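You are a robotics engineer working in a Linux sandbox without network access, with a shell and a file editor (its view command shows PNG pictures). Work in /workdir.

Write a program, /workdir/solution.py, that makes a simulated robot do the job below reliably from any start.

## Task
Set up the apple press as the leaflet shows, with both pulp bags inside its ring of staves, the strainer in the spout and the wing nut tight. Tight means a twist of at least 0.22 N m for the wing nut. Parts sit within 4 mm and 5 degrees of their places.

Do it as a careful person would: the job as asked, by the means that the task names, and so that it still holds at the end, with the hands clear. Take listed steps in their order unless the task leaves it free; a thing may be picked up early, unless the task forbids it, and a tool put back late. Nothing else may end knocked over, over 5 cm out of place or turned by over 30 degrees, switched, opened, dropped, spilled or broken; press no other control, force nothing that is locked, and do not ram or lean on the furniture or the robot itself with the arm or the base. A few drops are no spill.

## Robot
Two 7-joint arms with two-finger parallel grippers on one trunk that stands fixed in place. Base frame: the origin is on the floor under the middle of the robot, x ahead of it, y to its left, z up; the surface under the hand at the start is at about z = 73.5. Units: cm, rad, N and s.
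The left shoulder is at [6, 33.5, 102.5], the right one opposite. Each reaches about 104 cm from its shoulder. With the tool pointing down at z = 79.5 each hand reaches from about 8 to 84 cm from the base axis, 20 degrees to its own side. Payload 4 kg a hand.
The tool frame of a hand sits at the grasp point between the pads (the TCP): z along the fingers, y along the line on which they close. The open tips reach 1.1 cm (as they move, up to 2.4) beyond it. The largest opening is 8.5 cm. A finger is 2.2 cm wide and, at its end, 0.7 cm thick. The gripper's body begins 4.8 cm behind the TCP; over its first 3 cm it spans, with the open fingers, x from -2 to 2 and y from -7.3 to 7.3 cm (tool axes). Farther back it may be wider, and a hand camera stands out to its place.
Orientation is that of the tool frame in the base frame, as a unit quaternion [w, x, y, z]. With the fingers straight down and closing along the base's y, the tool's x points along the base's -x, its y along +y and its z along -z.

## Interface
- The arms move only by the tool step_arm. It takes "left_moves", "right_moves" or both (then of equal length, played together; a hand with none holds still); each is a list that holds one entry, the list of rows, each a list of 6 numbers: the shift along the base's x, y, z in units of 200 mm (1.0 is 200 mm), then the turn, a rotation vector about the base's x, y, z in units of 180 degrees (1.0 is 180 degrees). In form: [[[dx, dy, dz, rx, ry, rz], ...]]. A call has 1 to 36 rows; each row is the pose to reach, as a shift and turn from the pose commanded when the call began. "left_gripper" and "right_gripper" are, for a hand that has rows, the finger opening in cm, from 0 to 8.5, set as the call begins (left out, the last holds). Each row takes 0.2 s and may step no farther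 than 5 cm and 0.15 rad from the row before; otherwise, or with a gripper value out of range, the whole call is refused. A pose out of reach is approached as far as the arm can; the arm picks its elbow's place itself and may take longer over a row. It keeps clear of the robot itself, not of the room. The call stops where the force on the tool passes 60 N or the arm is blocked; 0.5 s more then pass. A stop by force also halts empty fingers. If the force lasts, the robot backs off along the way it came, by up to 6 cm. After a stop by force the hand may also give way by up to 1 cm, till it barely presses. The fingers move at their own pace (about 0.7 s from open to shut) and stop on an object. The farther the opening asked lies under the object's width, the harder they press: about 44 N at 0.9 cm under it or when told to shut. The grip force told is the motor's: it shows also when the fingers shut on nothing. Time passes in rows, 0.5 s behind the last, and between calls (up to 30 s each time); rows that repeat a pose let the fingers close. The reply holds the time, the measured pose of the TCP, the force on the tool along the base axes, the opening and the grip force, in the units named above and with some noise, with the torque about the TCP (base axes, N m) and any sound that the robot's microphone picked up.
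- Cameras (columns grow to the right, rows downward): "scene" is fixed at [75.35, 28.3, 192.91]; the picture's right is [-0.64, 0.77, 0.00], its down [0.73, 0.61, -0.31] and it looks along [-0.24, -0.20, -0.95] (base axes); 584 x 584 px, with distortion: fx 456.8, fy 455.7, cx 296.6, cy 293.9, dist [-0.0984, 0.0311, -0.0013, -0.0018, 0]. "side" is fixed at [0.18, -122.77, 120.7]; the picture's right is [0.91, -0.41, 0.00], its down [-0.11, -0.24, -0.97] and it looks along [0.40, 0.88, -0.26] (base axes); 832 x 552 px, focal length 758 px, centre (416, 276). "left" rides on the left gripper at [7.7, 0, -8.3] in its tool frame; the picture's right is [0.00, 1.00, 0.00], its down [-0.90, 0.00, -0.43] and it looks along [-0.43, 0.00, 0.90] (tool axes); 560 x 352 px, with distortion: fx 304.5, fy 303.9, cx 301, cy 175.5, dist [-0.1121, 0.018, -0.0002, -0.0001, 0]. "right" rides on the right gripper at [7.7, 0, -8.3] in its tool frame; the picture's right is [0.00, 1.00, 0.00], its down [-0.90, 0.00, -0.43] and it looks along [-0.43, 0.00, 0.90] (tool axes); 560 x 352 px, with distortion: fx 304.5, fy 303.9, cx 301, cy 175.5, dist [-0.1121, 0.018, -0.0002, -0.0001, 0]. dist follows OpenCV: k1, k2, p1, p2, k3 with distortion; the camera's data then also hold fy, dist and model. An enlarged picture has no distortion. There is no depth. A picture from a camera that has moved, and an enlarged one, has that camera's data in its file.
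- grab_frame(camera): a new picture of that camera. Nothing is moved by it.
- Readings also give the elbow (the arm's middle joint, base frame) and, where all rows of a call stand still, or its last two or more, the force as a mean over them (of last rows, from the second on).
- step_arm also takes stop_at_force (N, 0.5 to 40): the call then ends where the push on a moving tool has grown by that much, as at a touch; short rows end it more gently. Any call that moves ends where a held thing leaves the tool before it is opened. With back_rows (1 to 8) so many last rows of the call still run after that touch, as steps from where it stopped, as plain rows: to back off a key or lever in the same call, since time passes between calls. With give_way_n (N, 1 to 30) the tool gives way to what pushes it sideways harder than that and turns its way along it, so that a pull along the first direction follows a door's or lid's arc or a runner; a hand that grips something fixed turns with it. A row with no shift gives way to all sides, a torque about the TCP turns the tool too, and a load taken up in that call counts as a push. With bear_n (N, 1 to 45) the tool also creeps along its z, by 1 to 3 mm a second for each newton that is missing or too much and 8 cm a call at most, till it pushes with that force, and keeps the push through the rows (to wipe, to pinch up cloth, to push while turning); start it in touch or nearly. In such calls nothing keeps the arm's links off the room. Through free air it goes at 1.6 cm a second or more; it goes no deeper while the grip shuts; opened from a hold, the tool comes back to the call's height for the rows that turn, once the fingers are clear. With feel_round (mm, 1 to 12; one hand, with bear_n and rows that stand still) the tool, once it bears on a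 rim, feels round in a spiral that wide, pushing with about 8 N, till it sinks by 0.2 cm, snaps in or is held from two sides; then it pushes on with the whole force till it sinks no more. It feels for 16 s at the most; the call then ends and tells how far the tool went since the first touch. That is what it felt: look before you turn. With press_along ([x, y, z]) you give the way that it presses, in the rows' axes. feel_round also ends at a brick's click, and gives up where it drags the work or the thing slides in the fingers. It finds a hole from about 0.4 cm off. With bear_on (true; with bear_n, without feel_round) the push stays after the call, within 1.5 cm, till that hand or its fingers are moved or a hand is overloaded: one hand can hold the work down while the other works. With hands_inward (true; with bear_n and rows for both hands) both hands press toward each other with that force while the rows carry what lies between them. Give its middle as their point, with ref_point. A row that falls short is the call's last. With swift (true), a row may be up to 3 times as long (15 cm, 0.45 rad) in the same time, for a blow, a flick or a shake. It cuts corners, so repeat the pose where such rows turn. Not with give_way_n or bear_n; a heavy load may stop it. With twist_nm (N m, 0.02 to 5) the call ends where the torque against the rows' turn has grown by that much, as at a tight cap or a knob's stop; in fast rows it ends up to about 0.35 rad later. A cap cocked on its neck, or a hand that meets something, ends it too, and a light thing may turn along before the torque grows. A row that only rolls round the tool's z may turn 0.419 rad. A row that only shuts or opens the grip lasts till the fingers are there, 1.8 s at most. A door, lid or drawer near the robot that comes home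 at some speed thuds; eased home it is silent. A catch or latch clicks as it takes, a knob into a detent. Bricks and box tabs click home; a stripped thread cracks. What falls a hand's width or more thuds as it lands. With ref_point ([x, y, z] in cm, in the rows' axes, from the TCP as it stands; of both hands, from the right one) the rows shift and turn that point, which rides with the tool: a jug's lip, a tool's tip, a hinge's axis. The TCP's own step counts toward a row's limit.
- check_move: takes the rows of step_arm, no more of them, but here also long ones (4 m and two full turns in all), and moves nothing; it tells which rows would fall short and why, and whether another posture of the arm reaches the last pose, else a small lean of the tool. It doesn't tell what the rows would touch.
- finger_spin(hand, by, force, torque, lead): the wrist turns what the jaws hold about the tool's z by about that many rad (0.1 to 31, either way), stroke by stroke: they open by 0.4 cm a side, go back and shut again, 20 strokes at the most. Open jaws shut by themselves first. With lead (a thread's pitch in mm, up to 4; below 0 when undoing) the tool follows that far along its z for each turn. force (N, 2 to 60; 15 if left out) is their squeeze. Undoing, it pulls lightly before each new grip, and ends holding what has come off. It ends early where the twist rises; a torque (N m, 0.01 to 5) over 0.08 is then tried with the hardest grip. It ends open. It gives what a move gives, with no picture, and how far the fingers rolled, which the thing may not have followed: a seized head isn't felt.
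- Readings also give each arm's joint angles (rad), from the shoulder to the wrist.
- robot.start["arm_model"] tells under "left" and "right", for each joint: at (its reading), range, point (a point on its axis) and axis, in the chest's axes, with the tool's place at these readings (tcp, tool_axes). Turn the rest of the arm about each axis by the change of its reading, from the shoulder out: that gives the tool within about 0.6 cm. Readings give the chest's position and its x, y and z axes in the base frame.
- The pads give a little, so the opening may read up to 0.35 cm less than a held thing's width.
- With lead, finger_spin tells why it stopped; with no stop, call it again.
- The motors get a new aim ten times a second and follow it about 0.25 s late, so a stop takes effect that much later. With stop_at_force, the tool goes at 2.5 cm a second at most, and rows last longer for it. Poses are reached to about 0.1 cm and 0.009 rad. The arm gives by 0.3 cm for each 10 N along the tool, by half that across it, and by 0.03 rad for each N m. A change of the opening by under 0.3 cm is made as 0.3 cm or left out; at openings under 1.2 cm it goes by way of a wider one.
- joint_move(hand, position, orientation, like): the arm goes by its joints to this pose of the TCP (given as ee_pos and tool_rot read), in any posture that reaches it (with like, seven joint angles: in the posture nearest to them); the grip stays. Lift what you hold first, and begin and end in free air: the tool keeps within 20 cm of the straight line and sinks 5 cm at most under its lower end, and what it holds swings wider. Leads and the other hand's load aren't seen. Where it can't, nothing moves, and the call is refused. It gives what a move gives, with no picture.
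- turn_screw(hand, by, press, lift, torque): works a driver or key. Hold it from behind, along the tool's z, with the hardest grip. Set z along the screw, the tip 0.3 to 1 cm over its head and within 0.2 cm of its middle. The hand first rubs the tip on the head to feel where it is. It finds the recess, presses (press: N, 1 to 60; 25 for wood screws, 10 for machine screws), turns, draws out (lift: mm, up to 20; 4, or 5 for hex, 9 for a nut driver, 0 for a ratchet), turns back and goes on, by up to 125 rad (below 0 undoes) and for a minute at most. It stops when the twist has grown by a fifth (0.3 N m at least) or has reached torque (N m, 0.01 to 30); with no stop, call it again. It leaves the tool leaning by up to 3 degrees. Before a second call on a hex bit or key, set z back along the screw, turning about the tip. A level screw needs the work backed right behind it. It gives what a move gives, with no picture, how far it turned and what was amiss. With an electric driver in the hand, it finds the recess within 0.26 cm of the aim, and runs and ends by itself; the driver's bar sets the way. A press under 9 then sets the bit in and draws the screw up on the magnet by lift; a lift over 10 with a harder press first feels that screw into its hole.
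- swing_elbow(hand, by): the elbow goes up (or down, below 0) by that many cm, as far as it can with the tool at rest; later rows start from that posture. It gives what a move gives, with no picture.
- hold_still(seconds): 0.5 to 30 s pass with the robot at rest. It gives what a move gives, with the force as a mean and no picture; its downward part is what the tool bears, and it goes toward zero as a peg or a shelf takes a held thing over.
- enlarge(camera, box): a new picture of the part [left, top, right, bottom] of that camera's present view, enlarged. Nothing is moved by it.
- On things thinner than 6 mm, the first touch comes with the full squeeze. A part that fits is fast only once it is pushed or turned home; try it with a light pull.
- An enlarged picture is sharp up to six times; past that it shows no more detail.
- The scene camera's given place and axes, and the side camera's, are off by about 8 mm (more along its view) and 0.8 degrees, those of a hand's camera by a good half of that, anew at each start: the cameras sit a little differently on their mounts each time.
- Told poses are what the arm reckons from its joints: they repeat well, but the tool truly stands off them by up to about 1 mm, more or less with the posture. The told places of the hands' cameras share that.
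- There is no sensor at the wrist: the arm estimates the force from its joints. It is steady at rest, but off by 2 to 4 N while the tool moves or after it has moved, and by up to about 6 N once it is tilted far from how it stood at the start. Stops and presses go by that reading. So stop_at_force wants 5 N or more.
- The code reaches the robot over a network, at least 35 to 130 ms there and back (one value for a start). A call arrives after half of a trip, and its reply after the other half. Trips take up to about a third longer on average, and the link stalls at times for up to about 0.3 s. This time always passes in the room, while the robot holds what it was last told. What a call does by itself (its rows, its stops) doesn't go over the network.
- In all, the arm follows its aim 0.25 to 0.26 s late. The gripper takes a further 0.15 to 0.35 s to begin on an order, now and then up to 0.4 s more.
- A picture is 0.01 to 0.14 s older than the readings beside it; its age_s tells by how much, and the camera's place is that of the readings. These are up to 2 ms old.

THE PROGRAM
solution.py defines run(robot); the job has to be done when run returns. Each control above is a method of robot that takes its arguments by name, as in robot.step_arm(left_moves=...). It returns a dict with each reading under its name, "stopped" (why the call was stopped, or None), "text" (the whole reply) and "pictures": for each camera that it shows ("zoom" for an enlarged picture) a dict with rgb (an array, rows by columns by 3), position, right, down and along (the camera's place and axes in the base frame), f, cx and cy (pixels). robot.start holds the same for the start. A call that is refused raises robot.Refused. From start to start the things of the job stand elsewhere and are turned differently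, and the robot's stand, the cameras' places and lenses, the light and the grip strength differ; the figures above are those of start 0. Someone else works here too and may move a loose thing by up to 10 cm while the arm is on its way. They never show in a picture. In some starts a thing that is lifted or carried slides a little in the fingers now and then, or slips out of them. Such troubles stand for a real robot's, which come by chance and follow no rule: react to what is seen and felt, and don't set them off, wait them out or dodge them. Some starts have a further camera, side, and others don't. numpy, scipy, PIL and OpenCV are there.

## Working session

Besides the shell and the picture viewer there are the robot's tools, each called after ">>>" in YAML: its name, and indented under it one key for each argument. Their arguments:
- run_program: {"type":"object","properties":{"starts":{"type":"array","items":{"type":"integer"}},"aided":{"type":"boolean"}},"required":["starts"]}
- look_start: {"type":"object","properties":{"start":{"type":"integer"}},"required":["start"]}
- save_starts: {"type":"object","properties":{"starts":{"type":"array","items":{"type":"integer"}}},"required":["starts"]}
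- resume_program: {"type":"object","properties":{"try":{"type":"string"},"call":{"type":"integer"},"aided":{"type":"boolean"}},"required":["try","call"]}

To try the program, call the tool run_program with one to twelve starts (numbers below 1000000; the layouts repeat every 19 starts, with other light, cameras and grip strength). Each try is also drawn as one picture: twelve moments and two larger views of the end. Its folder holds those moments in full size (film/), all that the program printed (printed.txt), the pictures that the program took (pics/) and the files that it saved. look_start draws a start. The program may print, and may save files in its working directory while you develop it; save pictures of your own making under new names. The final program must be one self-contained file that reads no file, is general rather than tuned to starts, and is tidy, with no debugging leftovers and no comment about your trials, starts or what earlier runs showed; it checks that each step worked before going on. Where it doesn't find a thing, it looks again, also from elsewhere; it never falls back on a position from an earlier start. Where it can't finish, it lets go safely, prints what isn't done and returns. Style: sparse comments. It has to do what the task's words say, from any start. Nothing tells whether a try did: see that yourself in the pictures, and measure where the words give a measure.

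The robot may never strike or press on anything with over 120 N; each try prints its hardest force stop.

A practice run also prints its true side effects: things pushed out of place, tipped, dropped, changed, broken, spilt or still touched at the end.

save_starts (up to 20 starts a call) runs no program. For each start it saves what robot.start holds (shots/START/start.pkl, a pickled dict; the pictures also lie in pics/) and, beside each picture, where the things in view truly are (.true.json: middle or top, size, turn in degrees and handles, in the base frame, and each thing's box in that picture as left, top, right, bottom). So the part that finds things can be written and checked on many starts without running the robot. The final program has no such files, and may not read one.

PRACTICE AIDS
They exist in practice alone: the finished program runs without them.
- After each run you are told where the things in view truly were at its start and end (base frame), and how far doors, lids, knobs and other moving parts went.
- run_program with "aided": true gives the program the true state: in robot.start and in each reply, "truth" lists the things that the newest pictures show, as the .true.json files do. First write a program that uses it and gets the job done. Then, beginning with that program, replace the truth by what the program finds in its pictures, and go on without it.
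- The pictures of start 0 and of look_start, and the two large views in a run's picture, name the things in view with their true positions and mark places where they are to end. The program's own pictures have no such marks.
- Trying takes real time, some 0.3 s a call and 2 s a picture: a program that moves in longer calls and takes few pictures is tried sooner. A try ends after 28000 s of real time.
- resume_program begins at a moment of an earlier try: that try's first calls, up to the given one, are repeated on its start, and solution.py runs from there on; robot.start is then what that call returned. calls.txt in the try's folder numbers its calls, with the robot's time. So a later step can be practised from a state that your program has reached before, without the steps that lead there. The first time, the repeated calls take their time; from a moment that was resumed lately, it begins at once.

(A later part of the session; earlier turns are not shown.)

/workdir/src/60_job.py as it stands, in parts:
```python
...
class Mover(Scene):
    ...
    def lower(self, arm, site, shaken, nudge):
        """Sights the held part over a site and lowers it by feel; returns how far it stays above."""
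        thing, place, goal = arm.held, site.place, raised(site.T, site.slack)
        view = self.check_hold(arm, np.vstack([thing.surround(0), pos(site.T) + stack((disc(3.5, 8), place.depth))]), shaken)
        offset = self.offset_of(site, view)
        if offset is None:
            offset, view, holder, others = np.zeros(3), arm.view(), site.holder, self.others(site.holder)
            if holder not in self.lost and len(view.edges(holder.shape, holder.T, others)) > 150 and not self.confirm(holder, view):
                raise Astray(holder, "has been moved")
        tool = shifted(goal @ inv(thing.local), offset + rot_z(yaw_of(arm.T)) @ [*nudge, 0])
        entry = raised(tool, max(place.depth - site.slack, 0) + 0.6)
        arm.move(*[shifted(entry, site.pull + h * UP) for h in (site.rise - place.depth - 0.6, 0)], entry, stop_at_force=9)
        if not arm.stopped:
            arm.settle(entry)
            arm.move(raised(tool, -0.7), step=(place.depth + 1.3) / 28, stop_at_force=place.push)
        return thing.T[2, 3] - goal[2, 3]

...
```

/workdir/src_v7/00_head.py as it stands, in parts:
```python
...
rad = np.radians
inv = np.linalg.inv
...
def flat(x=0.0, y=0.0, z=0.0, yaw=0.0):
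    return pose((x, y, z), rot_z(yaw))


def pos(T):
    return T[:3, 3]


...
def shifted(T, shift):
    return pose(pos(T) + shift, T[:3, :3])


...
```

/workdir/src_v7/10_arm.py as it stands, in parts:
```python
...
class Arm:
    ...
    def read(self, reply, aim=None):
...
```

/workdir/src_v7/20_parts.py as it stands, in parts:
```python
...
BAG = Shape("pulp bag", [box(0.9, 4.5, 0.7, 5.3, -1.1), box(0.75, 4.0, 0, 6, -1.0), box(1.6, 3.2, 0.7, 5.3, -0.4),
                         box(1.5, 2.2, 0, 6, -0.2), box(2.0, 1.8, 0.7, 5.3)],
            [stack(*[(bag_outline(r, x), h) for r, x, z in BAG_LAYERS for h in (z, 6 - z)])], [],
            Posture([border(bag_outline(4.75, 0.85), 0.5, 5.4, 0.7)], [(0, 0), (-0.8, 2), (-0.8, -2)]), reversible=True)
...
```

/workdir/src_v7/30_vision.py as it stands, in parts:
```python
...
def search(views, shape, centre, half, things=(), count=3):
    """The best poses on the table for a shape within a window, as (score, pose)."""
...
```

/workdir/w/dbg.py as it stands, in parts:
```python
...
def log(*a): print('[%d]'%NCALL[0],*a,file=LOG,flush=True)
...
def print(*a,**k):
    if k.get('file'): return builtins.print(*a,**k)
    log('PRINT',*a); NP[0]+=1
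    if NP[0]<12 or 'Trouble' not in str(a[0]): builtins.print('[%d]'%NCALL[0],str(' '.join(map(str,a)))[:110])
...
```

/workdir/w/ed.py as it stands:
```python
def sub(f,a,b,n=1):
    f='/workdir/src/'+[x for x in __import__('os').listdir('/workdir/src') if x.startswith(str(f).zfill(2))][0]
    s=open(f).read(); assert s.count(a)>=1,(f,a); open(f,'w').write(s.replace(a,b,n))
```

View /workdir/runs/038_start131/film.png

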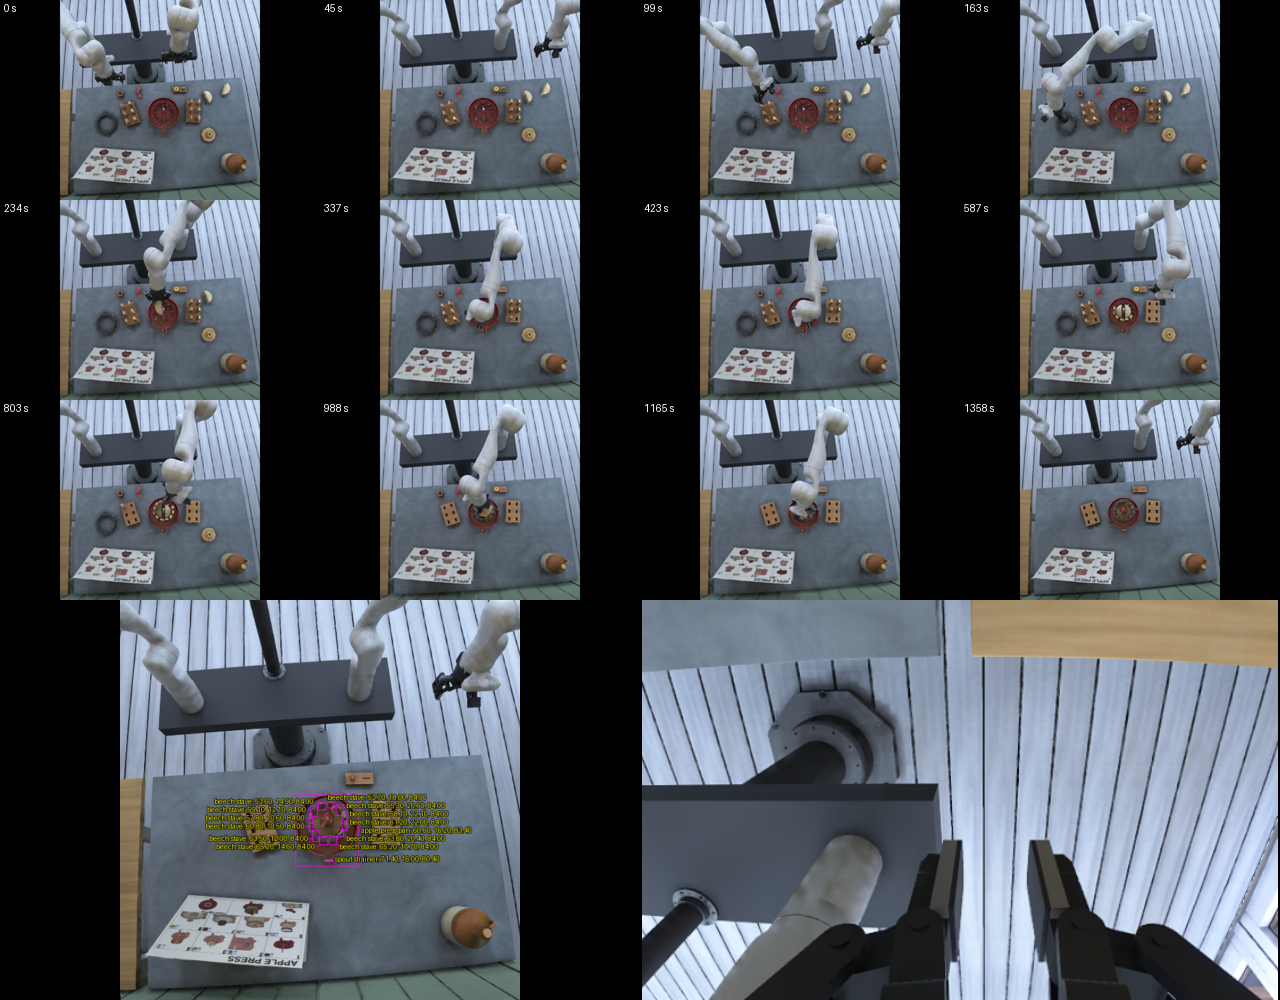

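```bash
cd /workdir/w; cat > s40.py <<'EOF'
import glob,re,numpy as np,collections
rows=collections.defaultdict(list)
for f in sorted(glob.glob('/workdir/runs/03[4-8]_start*/log.txt')):
    L=open(f).read().split('\n'); cur=None
    for i,l in enumerate(L):
        m=re.search(r'PLAN pulp bag (\w+) cost \S+ w (\S+) g (\d+) (\w+).*-> (\w+) \((\S+) (\S+) (\S+) y(\S+) t(\S+)\)',l)
        if m: cur=dict(g=int(m[3]),to=m[5],src=m[4],hy=float(m[9]),hp=np.array([float(m[6]),float(m[7])]),run=f.split('/')[3]); continue
        if 'PLAN' in l: cur=None
        if cur and cur['to']=='pan':
            m=re.search(r'HOLD pulp bag.*p(\S+) y(\S+)\)',l)
            if m: cur['p'],cur['y']=float(m[1]),float(m[2])
            if 'LOWERED pulp' in l: cur['low']=1
            m=re.search(r'fit pulp bag pics \S+ \((\S+) (\S+) 78.50 y(\S+) t0.0\) moved \[ *(\S+) +(\S+) .*\] \[.* (\S+) *\] sup (\S+)',l)
            if m and cur.get('low'):
                y=np.radians(float(m[3])); d=np.array([float(m[4]),float(m[5])]); n=np.array([np.cos(y),np.sin(y)]); t=np.array([-n[1],n[0]])
                s=np.sign((cur['hp']-[float(m[1]),float(m[2])])@t)
                rows[cur['g']].append((s*float(m[6]),s*cur.get('y',0),d@n,s*d@t,float(m[7]))); cur=None
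np.set_printoptions(precision=2,suppress=True)
al=[]
for g,r in sorted(rows.items()):
    r=np.array(r); al+=list(r); print(g,len(r),'mean',r.mean(0),'sd',r.std(0),'max',abs(r[:,0]).max())
al=np.array(al); print(len(al),al.mean(0),al.std(0),np.corrcoef(al[:,0],al[:,1])[0,1]); print(np.histogram(al[:,0],np.arange(-7,8))[0])
EOF
python s40.py
```

```text
4 4 mean [-2.84  1.67  0.07 -0.1   0.92] sd [0.74 0.36 0.08 0.15 0.02] max 3.57
5 21 mean [-2.4   1.58  0.09 -0.12  0.94] sd [0.51 0.44 0.06 0.08 0.04] max 3.24
8 1 mean [-2.36  1.3   0.04 -0.08  0.9 ] sd [0. 0. 0. 0. 0.] max 2.36
16 1 mean [-3.6   0.    0.16 -0.29  0.96] sd [0. 0. 0. 0. 0.] max 3.6
17 27 mean [-2.36  1.02  0.09 -0.04  0.89] sd [0.85 0.76 0.08 0.11 0.08] max 4.07
21 2 mean [-1.77  0.25  0.14  0.15  0.48] sd [1.04 0.05 0.03 0.09 0.45] max 2.82
29 34 mean [-1.58  0.66  0.09 -0.02  0.88] sd [0.9  0.87 0.1  0.09 0.09] max 3.99
33 1 mean [-0.03  0.    0.15 -0.02  0.96] sd [0. 0. 0. 0. 0.] max 0.03
41 11 mean [-2.13  0.98  0.09 -0.06  0.92] sd [0.87 0.7  0.05 0.1  0.04] max 3.05
42 2 mean [-2.38  1.5   0.09  0.    0.94] sd [0.15 0.2  0.01 0.06 0.  ] max 2.53
104 [-2.09  1.01  0.09 -0.05  0.89] [0.92 0.81 0.08 0.11 0.11] -0.562720920822586
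[ 0  0  1 14 43 31 14  1  0  0  0  0  0  0]
```

```bash
cd /workdir/w; cp -r ../src ../src_v8; cat > /tmp/e.py <<'EOF'
from ed import sub
sub(60,"""        tool = shifted(goal @ inv(thing.local), offset""","""        if thing.shape is BAG:  # gripped off its middle, it swivels back as it is let go
            goal = goal @ flat(yaw=rad(1.6) * np.clip(pos(inv(thing.local))[1] / 2, -1, 1))
        tool = shifted(goal @ inv(thing.local), offset""")
EOF
PYTHONPATH=.:$PYTHONPATH python /tmp/e.py; cd ..; ./build.sh w/e11.py; grep -n -B6 -A4 "swivels back" src/60_job.py
```

```text
119-        view = self.check_hold(arm, np.vstack([thing.surround(0), pos(site.T) + stack((disc(3.5, 8), place.depth))]), shaken)
120-        offset = self.offset_of(site, view)
121-        if offset is None:
122-            offset, view, holder, others = np.zeros(3), arm.view(), site.holder, self.others(site.holder)
123-            if holder not in self.lost and len(view.edges(holder.shape, holder.T, others)) > 150 and not self.confirm(holder, view):
124-                raise Astray(holder, "has been moved")
125:        if thing.shape is BAG:  # gripped off its middle, it swivels back as it is let go
126-            goal = goal @ flat(yaw=rad(1.6) * np.clip(pos(inv(thing.local))[1] / 2, -1, 1))
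127-        tool = shifted(goal @ inv(thing.local), offset + rot_z(yaw_of(arm.T)) @ [*nudge, 0])
128-        entry = raised(tool, max(place.depth - site.slack, 0) + 0.6)
129-        arm.move(*[shifted(entry, site.pull + h * UP) for h in (site.rise - place.depth - 0.6, 0)], entry, stop_at_force=9)
```

>>> run_program:
  starts: [138,139,140,141,142,143,144,145,146,147,148,149]

```text
start 138: the program ran to its end; ended at 3247 s after 1183 calls; force stops 0; side effects: none; picture: runs/039_start138/film.png
truly, at the start (base frame, cm): apple press pan middle [45.6, 14.6, 83.4], turned -176.0 degrees; beech stave middle [38.3, 38.7, 79.6], turned 4.0 degrees; beech stave middle [43.7, 39.1, 79.6], turned 4.0 degrees; beech stave middle [49.1, 39.5, 79.6], turned 4.0 degrees; beech stave middle [38.7, 33.5, 79.6], turned 4.0 degrees; beech stave middle [44.1, 33.9, 79.6], turned 4.0 degrees; beech stave middle [49.4, 34.3, 79.6], turned 4.0 degrees; beech stave middle [46.3, -3.0, 79.6], turned -5.0 degrees; beech stave middle [51.7, -3.5, 79.6], turned -5.0 degrees; beech stave middle [57.1, -4.0, 79.6], turned -5.0 degrees; beech stave middle [45.9, -8.2, 79.6], turned -5.0 degrees; beech stave middle [51.2, -8.7, 79.6], turned -5.0 degrees; beech stave middle [56.6, -9.2, 79.6], turned -5.0 degrees; apple pulp bag middle [27.4, 46.0, 76.5], turned -92.0 degrees; apple pulp bag middle [35.6, 67.0, 76.5], turned 75.0 degrees; spout strainer middle [29.1, 30.9, 75.8], turned -99.0 degrees
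truly, at the end (base frame, cm): apple press pan middle [45.6, 14.6, 83.4], turned -176.0 degrees; beech stave middle [39.8, 14.5, 84.0], turned 80.0 degrees; beech stave middle [40.0, 11.3, 84.0], turned -71.0 degrees; beech stave middle [41.8, 8.8, 84.0], turned -40.0 degrees; beech stave middle [41.2, 17.3, 84.0], turned 49.0 degrees; beech stave middle [43.7, 19.0, 84.0], turned 19.0 degrees; beech stave middle [46.8, 19.3, 84.0], turned 170.0 degrees; beech stave middle [44.6, 7.5, 84.0], turned -10.0 degrees; beech stave middle [47.7, 7.7, 84.0], turned 19.0 degrees; beech stave middle [50.3, 9.5, 84.0], turned 49.0 degrees; beech stave middle [49.6, 18.0, 84.0], turned 139.0 degrees; beech stave middle [51.4, 15.3, 84.0], turned 109.0 degrees; beech stave middle [51.6, 12.2, 84.0], turned 79.0 degrees; apple pulp bag middle [42.9, 13.0, 81.5], turned -175.0 degrees; apple pulp bag middle [48.7, 13.6, 81.5], turned 8.0 degrees; spout strainer middle [44.8, 25.3, 80.4], turned 4.0 degrees
[449] Trouble: the washer slipped out of the fingers
[758] Trouble: the washer cannot be taken where it seems to lie
[776] Trouble: the washer cannot be taken where it seems to lie
[1166] Stopped: the washer is not to be found within reach
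[1168] ['1 x washer not in place', '1 x wing nut not in place', 'wing nut not tight']

start 139: the program ran to its end; ended at 1272 s after 588 calls; force stops 0; side effects: none; picture: runs/039_start139/film.png
truly, at the start (base frame, cm): apple press pan middle [52.3, 3.2, 83.4], turned -83.0 degrees; beech stave middle [55.6, 26.5, 79.6], turned -11.0 degrees; beech stave middle [60.9, 25.5, 79.6], turned -11.0 degrees; beech stave middle [66.2, 24.5, 79.6], turned -11.0 degrees; beech stave middle [54.7, 21.4, 79.6], turned -11.0 degrees; beech stave middle [60.0, 20.4, 79.6], turned -11.0 degrees; beech stave middle [65.3, 19.4, 79.6], turned -11.0 degrees; beech stave middle [50.0, -16.8, 79.6], turned 7.0 degrees; beech stave middle [55.3, -16.1, 79.6], turned 7.0 degrees; beech stave middle [60.7, -15.4, 79.6], turned 7.0 degrees; beech stave middle [50.7, -22.0, 79.6], turned 7.0 degrees; beech stave middle [56.0, -21.3, 79.6], turned 7.0 degrees; beech stave middle [61.4, -20.6, 79.6], turned 7.0 degrees; apple pulp bag middle [28.4, 5.1, 76.5], turned 126.0 degrees; apple pulp bag middle [34.7, 40.2, 76.5], turned 25.0 degrees; spout strainer middle [36.5, 29.6, 75.8], turned -97.0 degrees
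truly, at the end (base frame, cm): apple press pan middle [52.3, 3.2, 83.4], turned -83.0 degrees; beech stave middle [57.2, 8.0, 84.0], turned -38.0 degrees; beech stave middle [59.1, 5.6, 84.0], turned -68.0 degrees; beech stave middle [58.2, -0.4, 84.0], turned -128.0 degrees; beech stave middle [52.7, -2.6, 84.0], turned -8.0 degrees; beech stave middle [55.8, -2.3, 84.0], turned 22.0 degrees; beech stave middle [59.5, 2.5, 84.0], turned -98.0 degrees; beech stave middle [47.6, 4.2, 84.0], turned 82.0 degrees; beech stave middle [48.0, 1.1, 84.0], turned 112.0 degrees; beech stave middle [49.8, -1.4, 84.0], turned -38.0 degrees; beech stave middle [48.8, 7.0, 84.0], turned 52.0 degrees; beech stave middle [51.3, 8.8, 84.0], turned 22.0 degrees; beech stave middle [54.4, 9.2, 84.0], turned -8.0 degrees; apple pulp bag middle [53.9, 0.4, 81.5], turned -86.0 degrees; apple pulp bag middle [53.2, 6.1, 81.5], turned 98.0 degrees; spout strainer middle [41.6, 1.8, 80.4], turned 98.0 degrees
[587] done

start 140: the program ran to its end; ended at 1361 s after 617 calls; force stops 0; side effects: none; picture: runs/039_start140/film.png
truly, at the start (base frame, cm): apple press pan middle [67.5, 2.8, 83.4], turned -95.0 degrees; beech stave middle [67.7, 33.7, 79.6], turned -21.0 degrees; beech stave middle [72.7, 31.8, 79.6], turned -21.0 degrees; beech stave middle [77.7, 29.8, 79.6], turned -21.0 degrees; beech stave middle [65.8, 28.9, 79.6], turned -21.0 degrees; beech stave middle [70.8, 26.9, 79.6], turned -21.0 degrees; beech stave middle [75.8, 24.9, 79.6], turned -21.0 degrees; beech stave middle [64.2, -15.3, 79.6], turned -2.0 degrees; beech stave middle [69.6, -15.5, 79.6], turned -2.0 degrees; beech stave middle [75.0, -15.7, 79.6], turned -2.0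 degrees; beech stave middle [64.0, -20.5, 79.6], turned -2.0 degrees; beech stave middle [69.4, -20.7, 79.6], turned -2.0 degrees; beech stave middle [74.8, -20.9, 79.6], turned -2.0 degrees; apple pulp bag middle [51.0, 37.1, 76.5], turned 95.0 degrees; apple pulp bag middle [56.8, 50.6, 76.5], turned -44.0 degrees; spout strainer middle [49.9, 21.2, 75.8], turned -96.0 degrees
truly, at the end (base frame, cm): apple press pan middle [67.5, 2.8, 83.4], turned -95.0 degrees; beech stave middle [67.6, 8.7, 84.0], turned 10.0 degrees; beech stave middle [66.6, -2.9, 84.0], turned -20.0 degrees; beech stave middle [73.2, 6.6, 84.0], turned -50.0 degrees; beech stave middle [62.7, 1.7, 84.0], turned 100.0 degrees; beech stave middle [64.1, -1.1, 84.0], turned -50.0 degrees; beech stave middle [70.7, 8.4, 84.0], turned -20.0 degrees; beech stave middle [63.0, 4.8, 84.0], turned 70.0 degrees; beech stave middle [69.7, -3.2, 84.0], turned 10.0 degrees; beech stave middle [74.3, 0.7, 84.0], turned 70.0 degrees; beech stave middle [74.5, 3.8, 84.0], turned -80.0 degrees; beech stave middle [64.8, 7.3, 84.0], turned 40.0 degrees; beech stave middle [72.5, -1.8, 84.0], turned 40.0 degrees; apple pulp bag middle [69.0, 5.6, 81.5], turned 85.0 degrees; apple pulp bag middle [68.3, -0.2, 81.5], turned -96.0 degrees; spout strainer middle [56.7, 3.8, 80.4], turned 85.0 degrees
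[612] done

start 141: the program ran to its end; ended at 1336 s after 597 calls; force stops 0; side effects: none; picture: runs/039_start141/film.png
truly, at the start (base frame, cm): apple press pan middle [54.7, 4.0, 83.4], turned -94.0 degrees; beech stave middle [44.0, 25.5, 79.6], turned -5.0 degrees; beech stave middle [49.4, 25.1, 79.6], turned -5.0 degrees; beech stave middle [54.8, 24.7, 79.6], turned -5.0 degrees; beech stave middle [43.6, 20.4, 79.6], turned -5.0 degrees; beech stave middle [49.0, 19.9, 79.6], turned -5.0 degrees; beech stave middle [54.4, 19.5, 79.6], turned -5.0 degrees; beech stave middle [41.2, -18.3, 79.6], turned 8.0 degrees; beech stave middle [46.5, -17.6, 79.6], turned 8.0 degrees; beech stave middle [51.9, -16.8, 79.6], turned 8.0 degrees; beech stave middle [41.9, -23.5, 79.6], turned 8.0 degrees; beech stave middle [47.3, -22.7, 79.6], turned 8.0 degrees; beech stave middle [52.6, -21.9, 79.6], turned 8.0 degrees; apple pulp bag middle [75.5, 32.0, 76.5], turned 71.0 degrees; apple pulp bag middle [40.1, 45.5, 76.5], turned -20.0 degrees; spout strainer middle [33.3, 21.7, 75.8], turned -96.0 degrees
truly, at the end (base frame, cm): apple press pan middle [54.7, 3.9, 83.4], turned -94.0 degrees; beech stave middle [57.9, 9.6, 84.0], turned -19.0 degrees; beech stave middle [60.5, 7.8, 84.0], turned -49.0 degrees; beech stave middle [59.9, -0.7, 84.0], turned 40.0 degrees; beech stave middle [54.0, -1.8, 84.0], turned -19.0 degrees; beech stave middle [57.1, -2.0, 84.0], turned -169.0 degrees; beech stave middle [61.6, 1.9, 84.0], turned -109.0 degrees; beech stave middle [52.0, 8.4, 84.0], turned 41.0 degrees; beech stave middle [54.8, 9.8, 84.0], turned -169.0 degrees; beech stave middle [61.8, 5.0, 84.0], turned -79.0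 degrees; beech stave middle [50.3, 5.8, 84.0], turned 71.0 degrees; beech stave middle [50.1, 2.7, 84.0], turned -79.0 degrees; beech stave middle [51.5, -0.1, 84.0], turned -49.0 degrees; apple pulp bag middle [56.4, 6.6, 81.5], turned 85.0 degrees; apple pulp bag middle [55.8, 1.0, 81.5], turned -94.0 degrees; spout strainer middle [44.0, 4.7, 80.4], turned 86.0 degrees
[596] done

start 142: the program ran to its end; ended at 1481 s after 646 calls; force stops 0; side effects: none; picture: runs/039_start142/film.png
truly, at the start (base frame, cm): apple press pan middle [60.9, -0.4, 83.4], turned -82.0 degrees; beech stave middle [61.8, 26.8, 79.6], turned -30.0 degrees; beech stave middle [66.5, 24.1, 79.6], turned -30.0 degrees; beech stave middle [71.2, 21.5, 79.6], turned -30.0 degrees; beech stave middle [59.2, 22.3, 79.6], turned -30.0 degrees; beech stave middle [63.9, 19.6, 79.6], turned -30.0 degrees; beech stave middle [68.6, 16.9, 79.6], turned -30.0 degrees; beech stave middle [50.6, -19.0, 79.6], turned -31.0 degrees; beech stave middle [55.2, -21.8, 79.6], turned -31.0 degrees; beech stave middle [59.8, -24.6, 79.6], turned -31.0 degrees; beech stave middle [47.9, -23.5, 79.6], turned -31.0 degrees; beech stave middle [52.5, -26.3, 79.6], turned -31.0 degrees; beech stave middle [57.1, -29.1, 79.6], turned -31.0 degrees; apple pulp bag middle [44.7, 31.5, 76.5], turned 57.0 degrees; apple pulp bag middle [52.9, 42.9, 76.5], turned -174.0 degrees; spout strainer middle [41.9, 16.4, 75.8], turned -98.0 degrees
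truly, at the end (base frame, cm): apple press pan middle [60.9, -0.4, 83.4], turned -82.0 degrees; beech stave middle [59.8, 5.3, 84.0], turned 23.0 degrees; beech stave middle [62.9, 5.7, 84.0], turned -7.0 degrees; beech stave middle [67.7, 2.1, 84.0], turned -67.0 degrees; beech stave middle [58.5, -5.0, 84.0], turned -37.0 degrees; beech stave middle [61.4, -6.2, 84.0], turned 173.0 degrees; beech stave middle [65.8, 4.5, 84.0], turned -37.0 degrees; beech stave middle [56.6, -2.6, 84.0], turned -67.0 degrees; beech stave middle [64.5, -5.8, 84.0], turned -157.0 degrees; beech stave middle [68.1, -1.0, 84.0], turned 83.0 degrees; beech stave middle [57.3, 3.4, 84.0], turned -127.0 degrees; beech stave middle [56.2, 0.5, 84.0], turned -97.0 degrees; beech stave middle [66.9, -3.9, 84.0], turned -127.0 degrees; apple pulp bag middle [62.1, 2.7, 81.5], turned 95.0 degrees; apple pulp bag middle [62.5, -3.2, 81.5], turned -83.0 degrees; spout strainer middle [50.2, -1.9, 80.4], turned 98.0 degrees
[450] Trouble: the block slipped out of the fingers
[643] done

start 143: the program ran to its end; ended at 1323 s after 589 calls; force stops 0; side effects: none; picture: runs/039_start143/film.png
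truly, at the start (base frame, cm): apple press pan middle [51.0, 9.9, 83.4], turned -96.0 degrees; beech stave middle [44.8, 36.7, 79.6], turned 2.0 degrees; beech stave middle [50.2, 36.9, 79.6], turned 2.0 degrees; beech stave middle [55.6, 37.0, 79.6], turned 2.0 degrees; beech stave middle [44.9, 31.5, 79.6], turned 2.0 degrees; beech stave middle [50.3, 31.7, 79.6], turned 2.0 degrees; beech stave middle [55.7, 31.8, 79.6], turned 2.0 degrees; beech stave middle [48.6, -9.4, 79.6], turned -1.0 degrees; beech stave middle [54.0, -9.5, 79.6], turned -1.0 degrees; beech stave middle [59.4, -9.5, 79.6], turned -1.0 degrees; beech stave middle [48.5, -14.6, 79.6], turned -1.0 degrees; beech stave middle [53.9, -14.7, 79.6], turned -1.0 degrees; beech stave middle [59.3, -14.7, 79.6], turned -1.0 degrees; apple pulp bag middle [34.4, 46.6, 76.5], turned -125.0 degrees; apple pulp bag middle [40.0, 58.5, 76.5], turned -162.0 degrees; spout strainer middle [35.7, 35.5, 75.8], turned -85.0 degrees
truly, at the end (base frame, cm): apple press pan middle [51.0, 9.9, 83.4], turned -96.0 degrees; beech stave middle [50.1, 4.2, 84.0], turned -21.0 degrees; beech stave middle [53.2, 3.8, 84.0], turned -171.0 degrees; beech stave middle [56.0, 5.1, 84.0], turned -140.0 degrees; beech stave middle [56.9, 13.5, 84.0], turned -51.0 degrees; beech stave middle [58.2, 10.7, 84.0], turned -81.0 degrees; beech stave middle [57.8, 7.6, 84.0], turned 70.0 degrees; beech stave middle [48.4, 14.4, 84.0], turned 39.0 degrees; beech stave middle [51.3, 15.7, 84.0], turned -171.0 degrees; beech stave middle [54.4, 15.4, 84.0], turned -21.0 degrees; beech stave middle [46.6, 11.9, 84.0], turned 69.0 degrees; beech stave middle [46.3, 8.8, 84.0], turned -81.0 degrees; beech stave middle [47.6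, 6.0, 84.0], turned 129.0 degrees; apple pulp bag middle [52.8, 12.6, 81.5], turned 83.0 degrees; apple pulp bag middle [51.9, 6.8, 81.5], turned -96.0 degrees; spout strainer middle [40.3, 11.0, 80.4], turned -96.0 degrees
[587] done

start 144: the program ran to its end; ended at 1445 s after 667 calls; force stops 0; side effects: none; picture: runs/039_start144/film.png
truly, at the start (base frame, cm): apple press pan middle [63.1, 8.7, 83.4], turned 92.0 degrees; beech stave middle [70.6, 33.1, 79.6], turned -19.0 degrees; beech stave middle [75.7, 31.3, 79.6], turned -19.0 degrees; beech stave middle [80.8, 29.6, 79.6], turned -19.0 degrees; beech stave middle [68.9, 28.2, 79.6], turned -19.0 degrees; beech stave middle [74.0, 26.4, 79.6], turned -19.0 degrees; beech stave middle [79.1, 24.7, 79.6], turned -19.0 degrees; beech stave middle [62.1, -8.6, 79.6], turned -10.0 degrees; beech stave middle [67.4, -9.5, 79.6], turned -10.0 degrees; beech stave middle [72.7, -10.5, 79.6], turned -10.0 degrees; beech stave middle [61.2, -13.7, 79.6], turned -10.0 degrees; beech stave middle [66.5, -14.7, 79.6], turned -10.0 degrees; beech stave middle [71.8, -15.6, 79.6], turned -10.0 degrees; apple pulp bag middle [76.2, 49.9, 76.5], turned 163.0 degrees; apple pulp bag middle [55.1, 44.7, 76.5], turned -8.0 degrees; spout strainer middle [46.2, 28.6, 75.8], turned -93.0 degrees
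truly, at the end (base frame, cm): apple press pan middle [63.1, 8.7, 83.4], turned 92.0 degrees; beech stave middle [60.6, 2.8, 84.0], turned -13.0 degrees; beech stave middle [63.7, 2.9, 84.0], turned 17.0 degrees; beech stave middle [67.8, 7.3, 84.0], turned -103.0 degrees; beech stave middle [63.3, 14.4, 84.0], turned -13.0 degrees; beech stave middle [66.0, 13.0, 84.0], turned -43.0 degrees; beech stave middle [67.7, 10.3, 84.0], turned -73.0 degrees; beech stave middle [57.6, 12.7, 84.0], turned -133.0 degrees; beech stave middle [60.2, 14.3, 84.0], turned 17.0 degrees; beech stave middle [66.3, 4.5, 84.0], turned 47.0 degrees; beech stave middle [56.1, 10.0, 84.0], turned 77.0 degrees; beech stave middle [56.2, 6.9, 84.0], turned 107.0 degrees; beech stave middle [57.8, 4.2, 84.0], turned -43.0 degrees; apple pulp bag middle [61.8, 11.3, 81.5], turned 91.0 degrees; apple pulp bag middle [62.1, 5.7, 81.5], turned -85.0 degrees; spout strainer middle [73.9, 9.0, 80.4], turned 92.0 degrees
[484] Trouble: the wing nut slipped out of the fingers
[661] done

start 145: the program ran to its end; ended at 1425 s after 627 calls; force stops 0; side effects: none; picture: runs/039_start145/film.png
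truly, at the start (base frame, cm): apple press pan middle [55.9, -0.7, 83.4], turned -82.0 degrees; beech stave middle [53.1, 24.0, 79.6], turned -11.0 degrees; beech stave middle [58.4, 22.9, 79.6], turned -11.0 degrees; beech stave middle [63.7, 21.8, 79.6], turned -11.0 degrees; beech stave middle [52.1, 18.9, 79.6], turned -11.0 degrees; beech stave middle [57.4, 17.8, 79.6], turned -11.0 degrees; beech stave middle [62.7, 16.7, 79.6], turned -11.0 degrees; beech stave middle [49.5, -18.2, 79.6], turned 3.0 degrees; beech stave middle [54.9, -17.9, 79.6], turned 3.0 degrees; beech stave middle [60.3, -17.6, 79.6], turned 3.0 degrees; beech stave middle [49.7, -23.4, 79.6], turned 3.0 degrees; beech stave middle [55.1, -23.1, 79.6], turned 3.0 degrees; beech stave middle [60.5, -22.8, 79.6], turned 3.0 degrees; apple pulp bag middle [42.0, 32.4, 76.5], turned -152.0 degrees; apple pulp bag middle [39.9, 51.1, 76.5], turned 66.0 degrees; spout strainer middle [39.2, 22.3, 75.8], turned -92.0 degrees
truly, at the end (base frame, cm): apple press pan middle [55.9, -0.6, 83.4], turned -82.0 degrees; beech stave middle [56.4, -6.4, 84.0], turned 173.0 degrees; beech stave middle [59.5, -6.0, 84.0], turned -157.0 degrees; beech stave middle [62.6, 1.9, 84.0], turned -67.0 degrees; beech stave middle [57.8, 5.5, 84.0], turned -7.0 degrees; beech stave middle [60.7, 4.3, 84.0], turned -37.0 degrees; beech stave middle [63.0, -1.2, 84.0], turned -97.0 degrees; beech stave middle [53.5, -5.2, 84.0], turned 143.0 degrees; beech stave middle [51.2, 0.2, 84.0], turned -96.0 degrees; beech stave middle [61.9, -4.1, 84.0], turned 53.0 degrees; beech stave middle [51.6, -2.8, 84.0], turned 113.0 degrees; beech stave middle [52.3, 3.1, 84.0], turned 53.0 degrees; beech stave middle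 [54.7, 5.0, 84.0], turned 24.0 degrees; apple pulp bag middle [56.7, 2.4, 81.5], turned 97.0 degrees; apple pulp bag middle [57.5, -3.3, 81.5], turned -81.0 degrees; spout strainer middle [45.2, -2.2, 80.4], turned 98.0 degrees
[626] done

start 146: the program ran to its end; ended at 1306 s after 596 calls; force stops 0; side effects: none; picture: runs/039_start146/film.png
truly, at the start (base frame, cm): apple press pan middle [64.4, 13.7, 83.4], turned -92.0 degrees; beech stave middle [59.3, 34.9, 79.6], turned 11.0 degrees; beech stave middle [64.6, 35.9, 79.6], turned 11.0 degrees; beech stave middle [69.9, 37.0, 79.6], turned 11.0 degrees; beech stave middle [60.3, 29.8, 79.6], turned 11.0 degrees; beech stave middle [65.6, 30.8, 79.6], turned 11.0 degrees; beech stave middle [70.9, 31.9, 79.6], turned 11.0 degrees; beech stave middle [60.7, -3.1, 79.6], turned -18.0 degrees; beech stave middle [65.8, -4.8, 79.6], turned -18.0 degrees; beech stave middle [71.0, -6.4, 79.6], turned -18.0 degrees; beech stave middle [59.1, -8.1, 79.6], turned -18.0 degrees; beech stave middle [64.2, -9.7, 79.6], turned -18.0 degrees; beech stave middle [69.4, -11.4, 79.6], turned -18.0 degrees; apple pulp bag middle [44.5, 45.7, 76.5], turned -31.0 degrees; apple pulp bag middle [45.7, 58.8, 76.5], turned -105.0 degrees; spout strainer middle [43.2, 30.6, 75.8], turned -116.0 degrees
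truly, at the end (base frame, cm): apple press pan middle [64.4, 13.7, 83.4], turned -92.0 degrees; beech stave middle [67.4, 19.4, 84.0], turned -17.0 degrees; beech stave middle [70.0, 17.7, 84.0], turned -47.0 degrees; beech stave middle [71.4, 15.0, 84.0], turned -77.0 degrees; beech stave middle [63.8, 8.0, 84.0], turned -17.0 degrees; beech stave middle [66.9, 7.8, 84.0], turned 13.0 degrees; beech stave middle [69.7, 9.3, 84.0], turned 43.0 degrees; beech stave middle [61.5, 18.1, 84.0], turned 43.0 degrees; beech stave middle [64.3, 19.5, 84.0], turned 12.0 degrees; beech stave middle [71.3, 11.9, 84.0], turned 73.0 degrees; beech stave middle [59.9, 15.5, 84.0], turned 73.0 degrees; beech stave middle [59.7, 12.3, 84.0], turned -77.0 degrees; beech stave middle [61.2, 9.6, 84.0], turned -47.0 degrees; apple pulp bag middle [65.8, 16.5, 81.5], turned 86.0 degrees; apple pulp bag middle [65.7, 10.7, 81.5], turned -91.0 degrees; spout strainer middle [53.6, 14.1, 80.4], turned 88.0 degrees
[590] done

start 147: the program ran to its end; ended at 1375 s after 609 calls; force stops 0; side effects: none; picture: runs/039_start147/film.png
truly, at the start (base frame, cm): apple press pan middle [49.6, 13.1, 83.4], turned -97.0 degrees; beech stave middle [43.7, 35.7, 79.6], turned 4.0 degrees; beech stave middle [49.1, 36.1, 79.6], turned 4.0 degrees; beech stave middle [54.5, 36.4, 79.6], turned 4.0 degrees; beech stave middle [44.1, 30.5, 79.6], turned 4.0 degrees; beech stave middle [49.5, 30.9, 79.6], turned 4.0 degrees; beech stave middle [54.9, 31.2, 79.6], turned 4.0 degrees; beech stave middle [45.1, -2.9, 79.6], turned 0.0 degrees; beech stave middle [50.5, -2.9, 79.6], turned 0.0 degrees; beech stave middle [55.9, -2.9, 79.6], turned 0.0 degrees;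 beech stave middle [45.1, -8.1, 79.6], turned 0.0 degrees; beech stave middle [50.5, -8.1, 79.6], turned 0.0 degrees; beech stave middle [55.9, -8.1, 79.6], turned 0.0 degrees; apple pulp bag middle [33.8, 48.4, 76.5], turned -33.0 degrees; apple pulp bag middle [49.6, 47.5, 76.5], turned 75.0 degrees; spout strainer middle [33.0, 34.5, 75.8], turned -93.0 degrees
truly, at the end (base frame, cm): apple press pan middle [49.6, 13.1, 83.4], turned -97.0 degrees; beech stave middle [45.3, 15.3, 84.0], turned 67.0 degrees; beech stave middle [44.9, 12.2, 84.0], turned 98.0 degrees; beech stave middle [53.1, 18.5, 84.0], turned -22.0 degrees; beech stave middle [47.2, 17.7, 84.0], turned 37.0 degrees; beech stave middle [50.0, 18.9, 84.0], turned 8.0 degrees; beech stave middle [48.6, 7.4, 84.0], turned -22.0 degrees; beech stave middle [55.6, 16.6, 84.0], turned -52.0 degrees; beech stave middle [56.8, 13.7, 84.0], turned -82.0 degrees; beech stave middle [56.4, 10.7, 84.0], turned -112.0 degrees; beech stave middle [46.0, 9.3, 84.0], turned -52.0 degrees; beech stave middle [51.6, 7.1, 84.0], turned 8.0 degrees; beech stave middle [54.4, 8.2, 84.0], turned -142.0 degrees; apple pulp bag middle [51.1, 15.9, 81.5], turned 82.0 degrees; apple pulp bag middle [50.4, 10.0, 81.5], turned -96.0 degrees; spout strainer middle [38.9, 14.5, 80.4], turned -97.0 degrees
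[420] Trouble: the block has been moved
[608] done

start 148: the program ran to its end; ended at 1333 s after 605 calls; force stops 0; side effects: none; picture: runs/039_start148/film.png
truly, at the start (base frame, cm): apple press pan middle [63.2, 16.7, 83.4], turned -96.0 degrees; beech stave middle [54.5, 38.5, 79.6], turned -1.0 degrees; beech stave middle [59.9, 38.4, 79.6], turned -1.0 degrees; beech stave middle [65.3, 38.4, 79.6], turned -1.0 degrees; beech stave middle [54.4, 33.3, 79.6], turned -1.0 degrees; beech stave middle [59.8, 33.2, 79.6], turned -1.0 degrees; beech stave middle [65.2, 33.2, 79.6], turned -1.0 degrees; beech stave middle [50.0, -6.4, 79.6], turned 31.0 degrees; beech stave middle [54.6, -3.7, 79.6], turned 31.0 degrees; beech stave middle [59.3, -0.9, 79.6], turned 31.0 degrees; beech stave middle [52.6, -10.9, 79.6], turned 31.0 degrees; beech stave middle [57.3, -8.1, 79.6], turned 31.0 degrees; beech stave middle [61.9, -5.4, 79.6], turned 31.0 degrees; apple pulp bag middle [46.4, 51.9, 76.5], turned -156.0 degrees; apple pulp bag middle [54.9, 62.2, 76.5], turned -180.0 degrees; spout strainer middle [43.5, 38.8, 75.8], turned -79.0 degrees
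truly, at the end (base frame, cm): apple press pan middle [63.2, 16.7, 83.4], turned -96.0 degrees; beech stave middle [58.5, 15.6, 84.0], turned 99.0 degrees; beech stave middle [62.2, 10.9, 84.0], turned -21.0 degrees; beech stave middle [68.1, 11.9, 84.0], turned -141.0 degrees; beech stave middle [58.8, 18.7, 84.0], turned 69.0 degrees; beech stave middle [63.5, 22.4, 84.0], turned 9.0 degrees; beech stave middle [69.0, 20.3, 84.0], turned -51.0 degrees; beech stave middle [60.6, 21.2, 84.0], turned 39.0 degrees; beech stave middle [66.6, 22.1, 84.0], turned 159.0 degrees; beech stave middle [70.3, 17.4, 84.0], turned -81.0 degrees; beech stave middle [59.7, 12.8, 84.0], turned 129.0 degrees; beech stave middle [65.3, 10.6, 84.0], turned 8.0 degrees; beech stave middle [70.0, 14.4, 84.0], turned 68.0 degrees; apple pulp bag middle [64.8, 19.3, 81.5], turned 82.0 degrees; apple pulp bag middle [64.0, 13.7, 81.5], turned -95.0 degrees; spout strainer middle [52.5, 17.9, 80.4], turned -96.0 degrees
[598] done

start 149: the program ran to its end; ended at 1365 s after 595 calls; force stops 0; side effects: none; picture: runs/039_start149/film.png
truly, at the start (base frame, cm): apple press pan middle [65.0, 12.9, 83.4], turned -85.0 degrees; beech stave middle [60.4, 37.7, 79.6], turned -8.0 degrees; beech stave middle [65.7, 36.9, 79.6], turned -8.0 degrees; beech stave middle [71.1, 36.1, 79.6], turned -8.0 degrees; beech stave middle [59.6, 32.5, 79.6], turned -8.0 degrees; beech stave middle [65.0, 31.8, 79.6], turned -8.0 degrees; beech stave middle [70.3, 31.0, 79.6], turned -8.0 degrees; beech stave middle [59.4, -4.1, 79.6], turned -4.0 degrees; beech stave middle [64.7, -4.4, 79.6], turned -4.0 degrees; beech stave middle [70.1, -4.8, 79.6], turned -4.0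 degrees; beech stave middle [59.0, -9.3, 79.6], turned -4.0 degrees; beech stave middle [64.4, -9.6, 79.6], turned -4.0 degrees; beech stave middle [69.8, -10.0, 79.6], turned -4.0 degrees; apple pulp bag middle [57.1, 56.8, 76.5], turned 71.0 degrees; apple pulp bag middle [42.0, 49.3, 76.5], turned 131.0 degrees; spout strainer middle [51.4, 36.6, 75.8], turned -90.0 degrees
truly, at the end (base frame, cm): apple press pan middle [65.0, 12.9, 83.4], turned -85.0 degrees; beech stave middle [65.1, 7.0, 84.0], turned -10.0 degrees; beech stave middle [68.2, 7.3, 84.0], turned -160.0 degrees; beech stave middle [72.1, 11.9, 84.0], turned 80.0 degrees; beech stave middle [67.2, 18.9, 84.0], turned -10.0 degrees; beech stave middle [70.0, 17.6, 84.0], turned -40.0 degrees; beech stave middle [71.8, 15.0, 84.0], turned -70.0 degrees; beech stave middle [61.6, 16.8, 84.0], turned 50.0 degrees; beech stave middle [64.1, 18.6, 84.0], turned 20.0 degrees; beech stave middle [70.8, 9.1, 84.0], turned 50.0 degrees; beech stave middle [60.3, 14.0, 84.0], turned 80.0 degrees; beech stave middle [60.5, 10.9, 84.0], turned -70.0 degrees; beech stave middle [62.3, 8.4, 84.0], turned -40.0 degrees; apple pulp bag middle [65.8, 15.9, 81.5], turned 97.0 degrees; apple pulp bag middle [66.7, 10.1, 81.5], turned -82.0 degrees; spout strainer middle [54.2, 11.9, 80.4], turned 95.0 degrees
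[589] done
```

```bash
cd /workdir/w; sed 's/03\[4-8\]/039/' s40.py > /tmp/s41.py; python /tmp/s41.py | tail -2; grep -E '^\[(43[5-9]|44[0-9])\]' ../runs/039_start138/log.txt | cut -c1-170 | tail -16; grep -E 'LOCATE|MARK l|PRINT' ../runs/039_start138/log.txt | cut -c1-150; grep -E 'free washer' ../runs/039_start138/log.txt | awk '{for(i=1;i<=NF;i++) if($i ~ /\]$/ && i>3){ if($(i+1)+0>0.42) print; break}}' | cut -c1-110 | uniq | head -40
```

```text
24 [-0.56  0.95  0.07 -0.02  0.92] [1.25 1.14 0.07 0.14 0.04] -0.6898859841065589
[0 0 0 0 4 3 9 6 1 1 0 0 0 0]
[437]   step l 3  t994 [45.8  13.32 99.03] g 5.67 F [-0.4  1.1  0.2] M [-0.16 -0.03 -0.03] q [ 0.   0.4 -0.6  1.6  0.3  1.2  0.8]  
[438]   join l   t1000 [ 30.01  54.   110.06] g 5.67 F [0.9 1.3 0.2] M [-0.11  0.16  0.  ] q [-1.9  0.4 -1.6  1.6  0.4  1.5  0.3]  
[439]   step r 2 {'right_gripper': 4.4} t1001 [ 30.   -53.96 109.97] g 4.35 F [ 0.7 -0.5 -1. ] M [ 0.02  0.26 -0.09] q [-1.9  0.4 -1.7  1.6  0.4  1.5  0.3]  
[440]   join r   t1006 [ 54.38 -22.35 106.89] g 4.35 F [0.1 0.4 1. ] M [-0.11  0.07 -0.01] q [-0.4  0.6 -0.9  1.2  0.3  1.5 -1. ]  
[441]   join r   t1011 [28.34 26.04 98.22] g 4.35 F [1.2 0.3 1.3] M [-0.01  0.29  0.  ] q [ 1.1  0.9 -0.4  0.7  0.3  1.6 -2.3]  
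[442]   step r 13  t1014 [28.31 25.95 83.21] g 4.35 F [0.7 1.3 1. ] M [-0.15  0.29  0.03] q [ 1.1  1.  -0.3  1.   0.3  1.2 -2.3]  
[443] fit washer pics [100] (28.22 25.86 75.90 y126.0 t0.0) moved [-0.1  -0.13  0.  ] [0. 0. 0.] sup 1.00
[444]   step r 4 {'stop_at_force': 9} t1017 [28.22 25.84 78.23] g 4.35 F [1.9 0.7 1.7] M [-0.23  0.33 -0.11] q [ 1.1  1.  -0.3  1.1  0.3  1.1 -2.3]  
[445]   step r 2 {'right_gripper': 1.7} t1018 [28.22 25.86 78.24] g 3.08 F [0.5 0.3 0.1] M [-0.08  0.13 -0.2 ] q [ 1.1  1.  -0.3  1.1  0.3  1.1 -2.3]  
[446]   step r 6  t1020 [28.19 25.86 83.22] g 3.08 F [ 0.8  0.7 -2. ] M [-0.03  0.23 -0.24] q [ 1.1  1.  -0.3  1.   0.3  1.2 -2.3]  
[447]   step r 6  t1022 [38.21 25.9  86.18] g 3.08 F [ 0.5  0.1 -0.3] M [-0.04  0.2  -0.01] q [ 1.   1.1 -0.3  0.7  0.3  1.4 -2.1]  
[448]   step r 7  t1024 [38.2  25.88 93.68] g 3.08 F [ 1.8  1.4 -0.3] M [-0.19  0.42 -0.03] q [ 1.   1.  -0.3  0.6  0.3  1.6 -2.1]  
[449]   join r   t1026 [45.07 15.33 99.36] g 1.68 F [ 1.8 -0.9  0.2] M [-0.06  0.27 -0.06] q [ 0.8  0.8 -0.4  0.8  0.3  1.5 -2.4] stopped (right hand): the held thing lef
[449] PRINT Trouble: the washer slipped out of the fingers
[449] MARK l449
[449] LOCATE washer (45.08 15.34 97.02 y99.2 t0.3)
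[449] PRINT Trouble: the washer slipped out of the fingers
[449] MARK l449
[449] LOCATE washer (45.08 15.34 97.02 y99.2 t0.3)
[758] LOCATED washer (44.91 3.15 79.42 y179.9 t86.8) [44.89  2.95 79.43] table
[758] PRINT Trouble: the washer cannot be taken where it seems to lie
[758] MARK l758
[758] LOCATE washer (44.91 3.15 79.42 y179.9 t86.8)
[776] LOCATED washer (42.20 11.87 85.95 y161.9 t2.1) [42.2  11.87 86.15] table
[776] PRINT Trouble: the washer cannot be taken where it seems to lie
[776] MARK l776
[776] LOCATE washer (42.20 11.87 85.95 y161.9 t2.1)
[1166] PRINT Stopped: the washer is not to be found within reach
[1168] PRINT ['1 x washer not in place', '1 x wing nut not in place', 'wing nut not tight']
[532] free washer [131, 132, 133, 134] 0.48 [44.89  2.95 79.43] tilt 87
[548] free washer [139, 140, 141, 142] 0.43 [51.68 36.95 75.1 ] tilt 90
[548] free washer [139, 140, 141, 142] 0.51 [51.55 38.56 75.1 ] tilt 90
[548] free washer [139, 140, 141, 142] 0.48 [51.61 37.87 75.1 ] tilt 90
[548] free washer [139, 140, 141, 142] 0.44 [52.35 34.28 75.1 ] tilt 90
[548] free washer [139, 140, 141, 142] 0.53 [51.64 37.44 75.1 ] tilt 90
[587] free washer [158, 159, 160, 161] 0.59 [59.23 -6.14 75.1 ] tilt 90
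[587] free washer [158, 159, 160, 161] 0.51 [59.35 -4.71 75.1 ] tilt 90
[587] free washer [158, 159, 160, 161] 0.45 [59.36 -8.82 75.1 ] tilt 90
[702] free washer [211, 212, 213, 214] 0.46 [ 72.96 -28.21  80.39] tilt 84
[702] free washer [211, 212, 213, 214] 0.46 [ 72.96 -28.19  80.39] tilt 84
[702] free washer [211, 212, 213, 214] 0.50 [ 72.89 -27.84  80.51] tilt 84
[768] free washer [242, 243, 244, 245] 0.47 [53.77 -0.69 77.32] tilt 70
[776] free washer [246, 247, 248, 249] 0.96 [42.2  11.87 86.15] tilt 2
[784] free washer [250, 251, 252, 253] 0.50 [36.49  8.62 81.41] tilt 84
[808] free washer [262, 263, 264, 265] 0.96 [42.2  11.85 86.09] tilt 1
[840] free washer [278, 279, 280, 281] 0.96 [42.2  11.86 86.14] tilt 1
[864] free washer [289, 290, 291, 292] 0.53 [47.99 -1.1  74.95] tilt 86
[864] free washer [289, 290, 291, 292] 0.43 [46.91 -1.   75.42] tilt 85
[941] free washer [325, 326, 327, 328] 0.45 [51.5  39.01 75.1 ] tilt 90
[983] free washer [345, 346, 347, 348] 0.57 [59.25 -5.88 75.1 ] tilt 90
[983] free washer [345, 346, 347, 348] 0.56 [59.33 -4.98 75.1 ] tilt 90
[983] free washer [345, 346, 347, 348] 0.55 [59.09 -7.85 75.1 ] tilt 90
[1034] free washer [369, 370, 371, 372] 0.44 [51.31 40.61 75.1 ] tilt 90
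[1070] free washer [382, 383, 384, 385] 0.50 [ 72.97 -28.32  80.32] tilt 84
[1070] free washer [382, 383, 384, 385] 0.46 [ 73.03 -28.57  80.04] tilt 87
[1070] free washer [382, 383, 384, 385] 0.44 [ 72.95 -28.13  80.45] tilt 84
[1070] free washer [382, 383, 384, 385] 0.51 [ 72.9  -27.84  80.55] tilt 84
[1070] free washer [382, 383, 384, 385] 0.44 [ 72.9  -27.84  80.54] tilt 84
```

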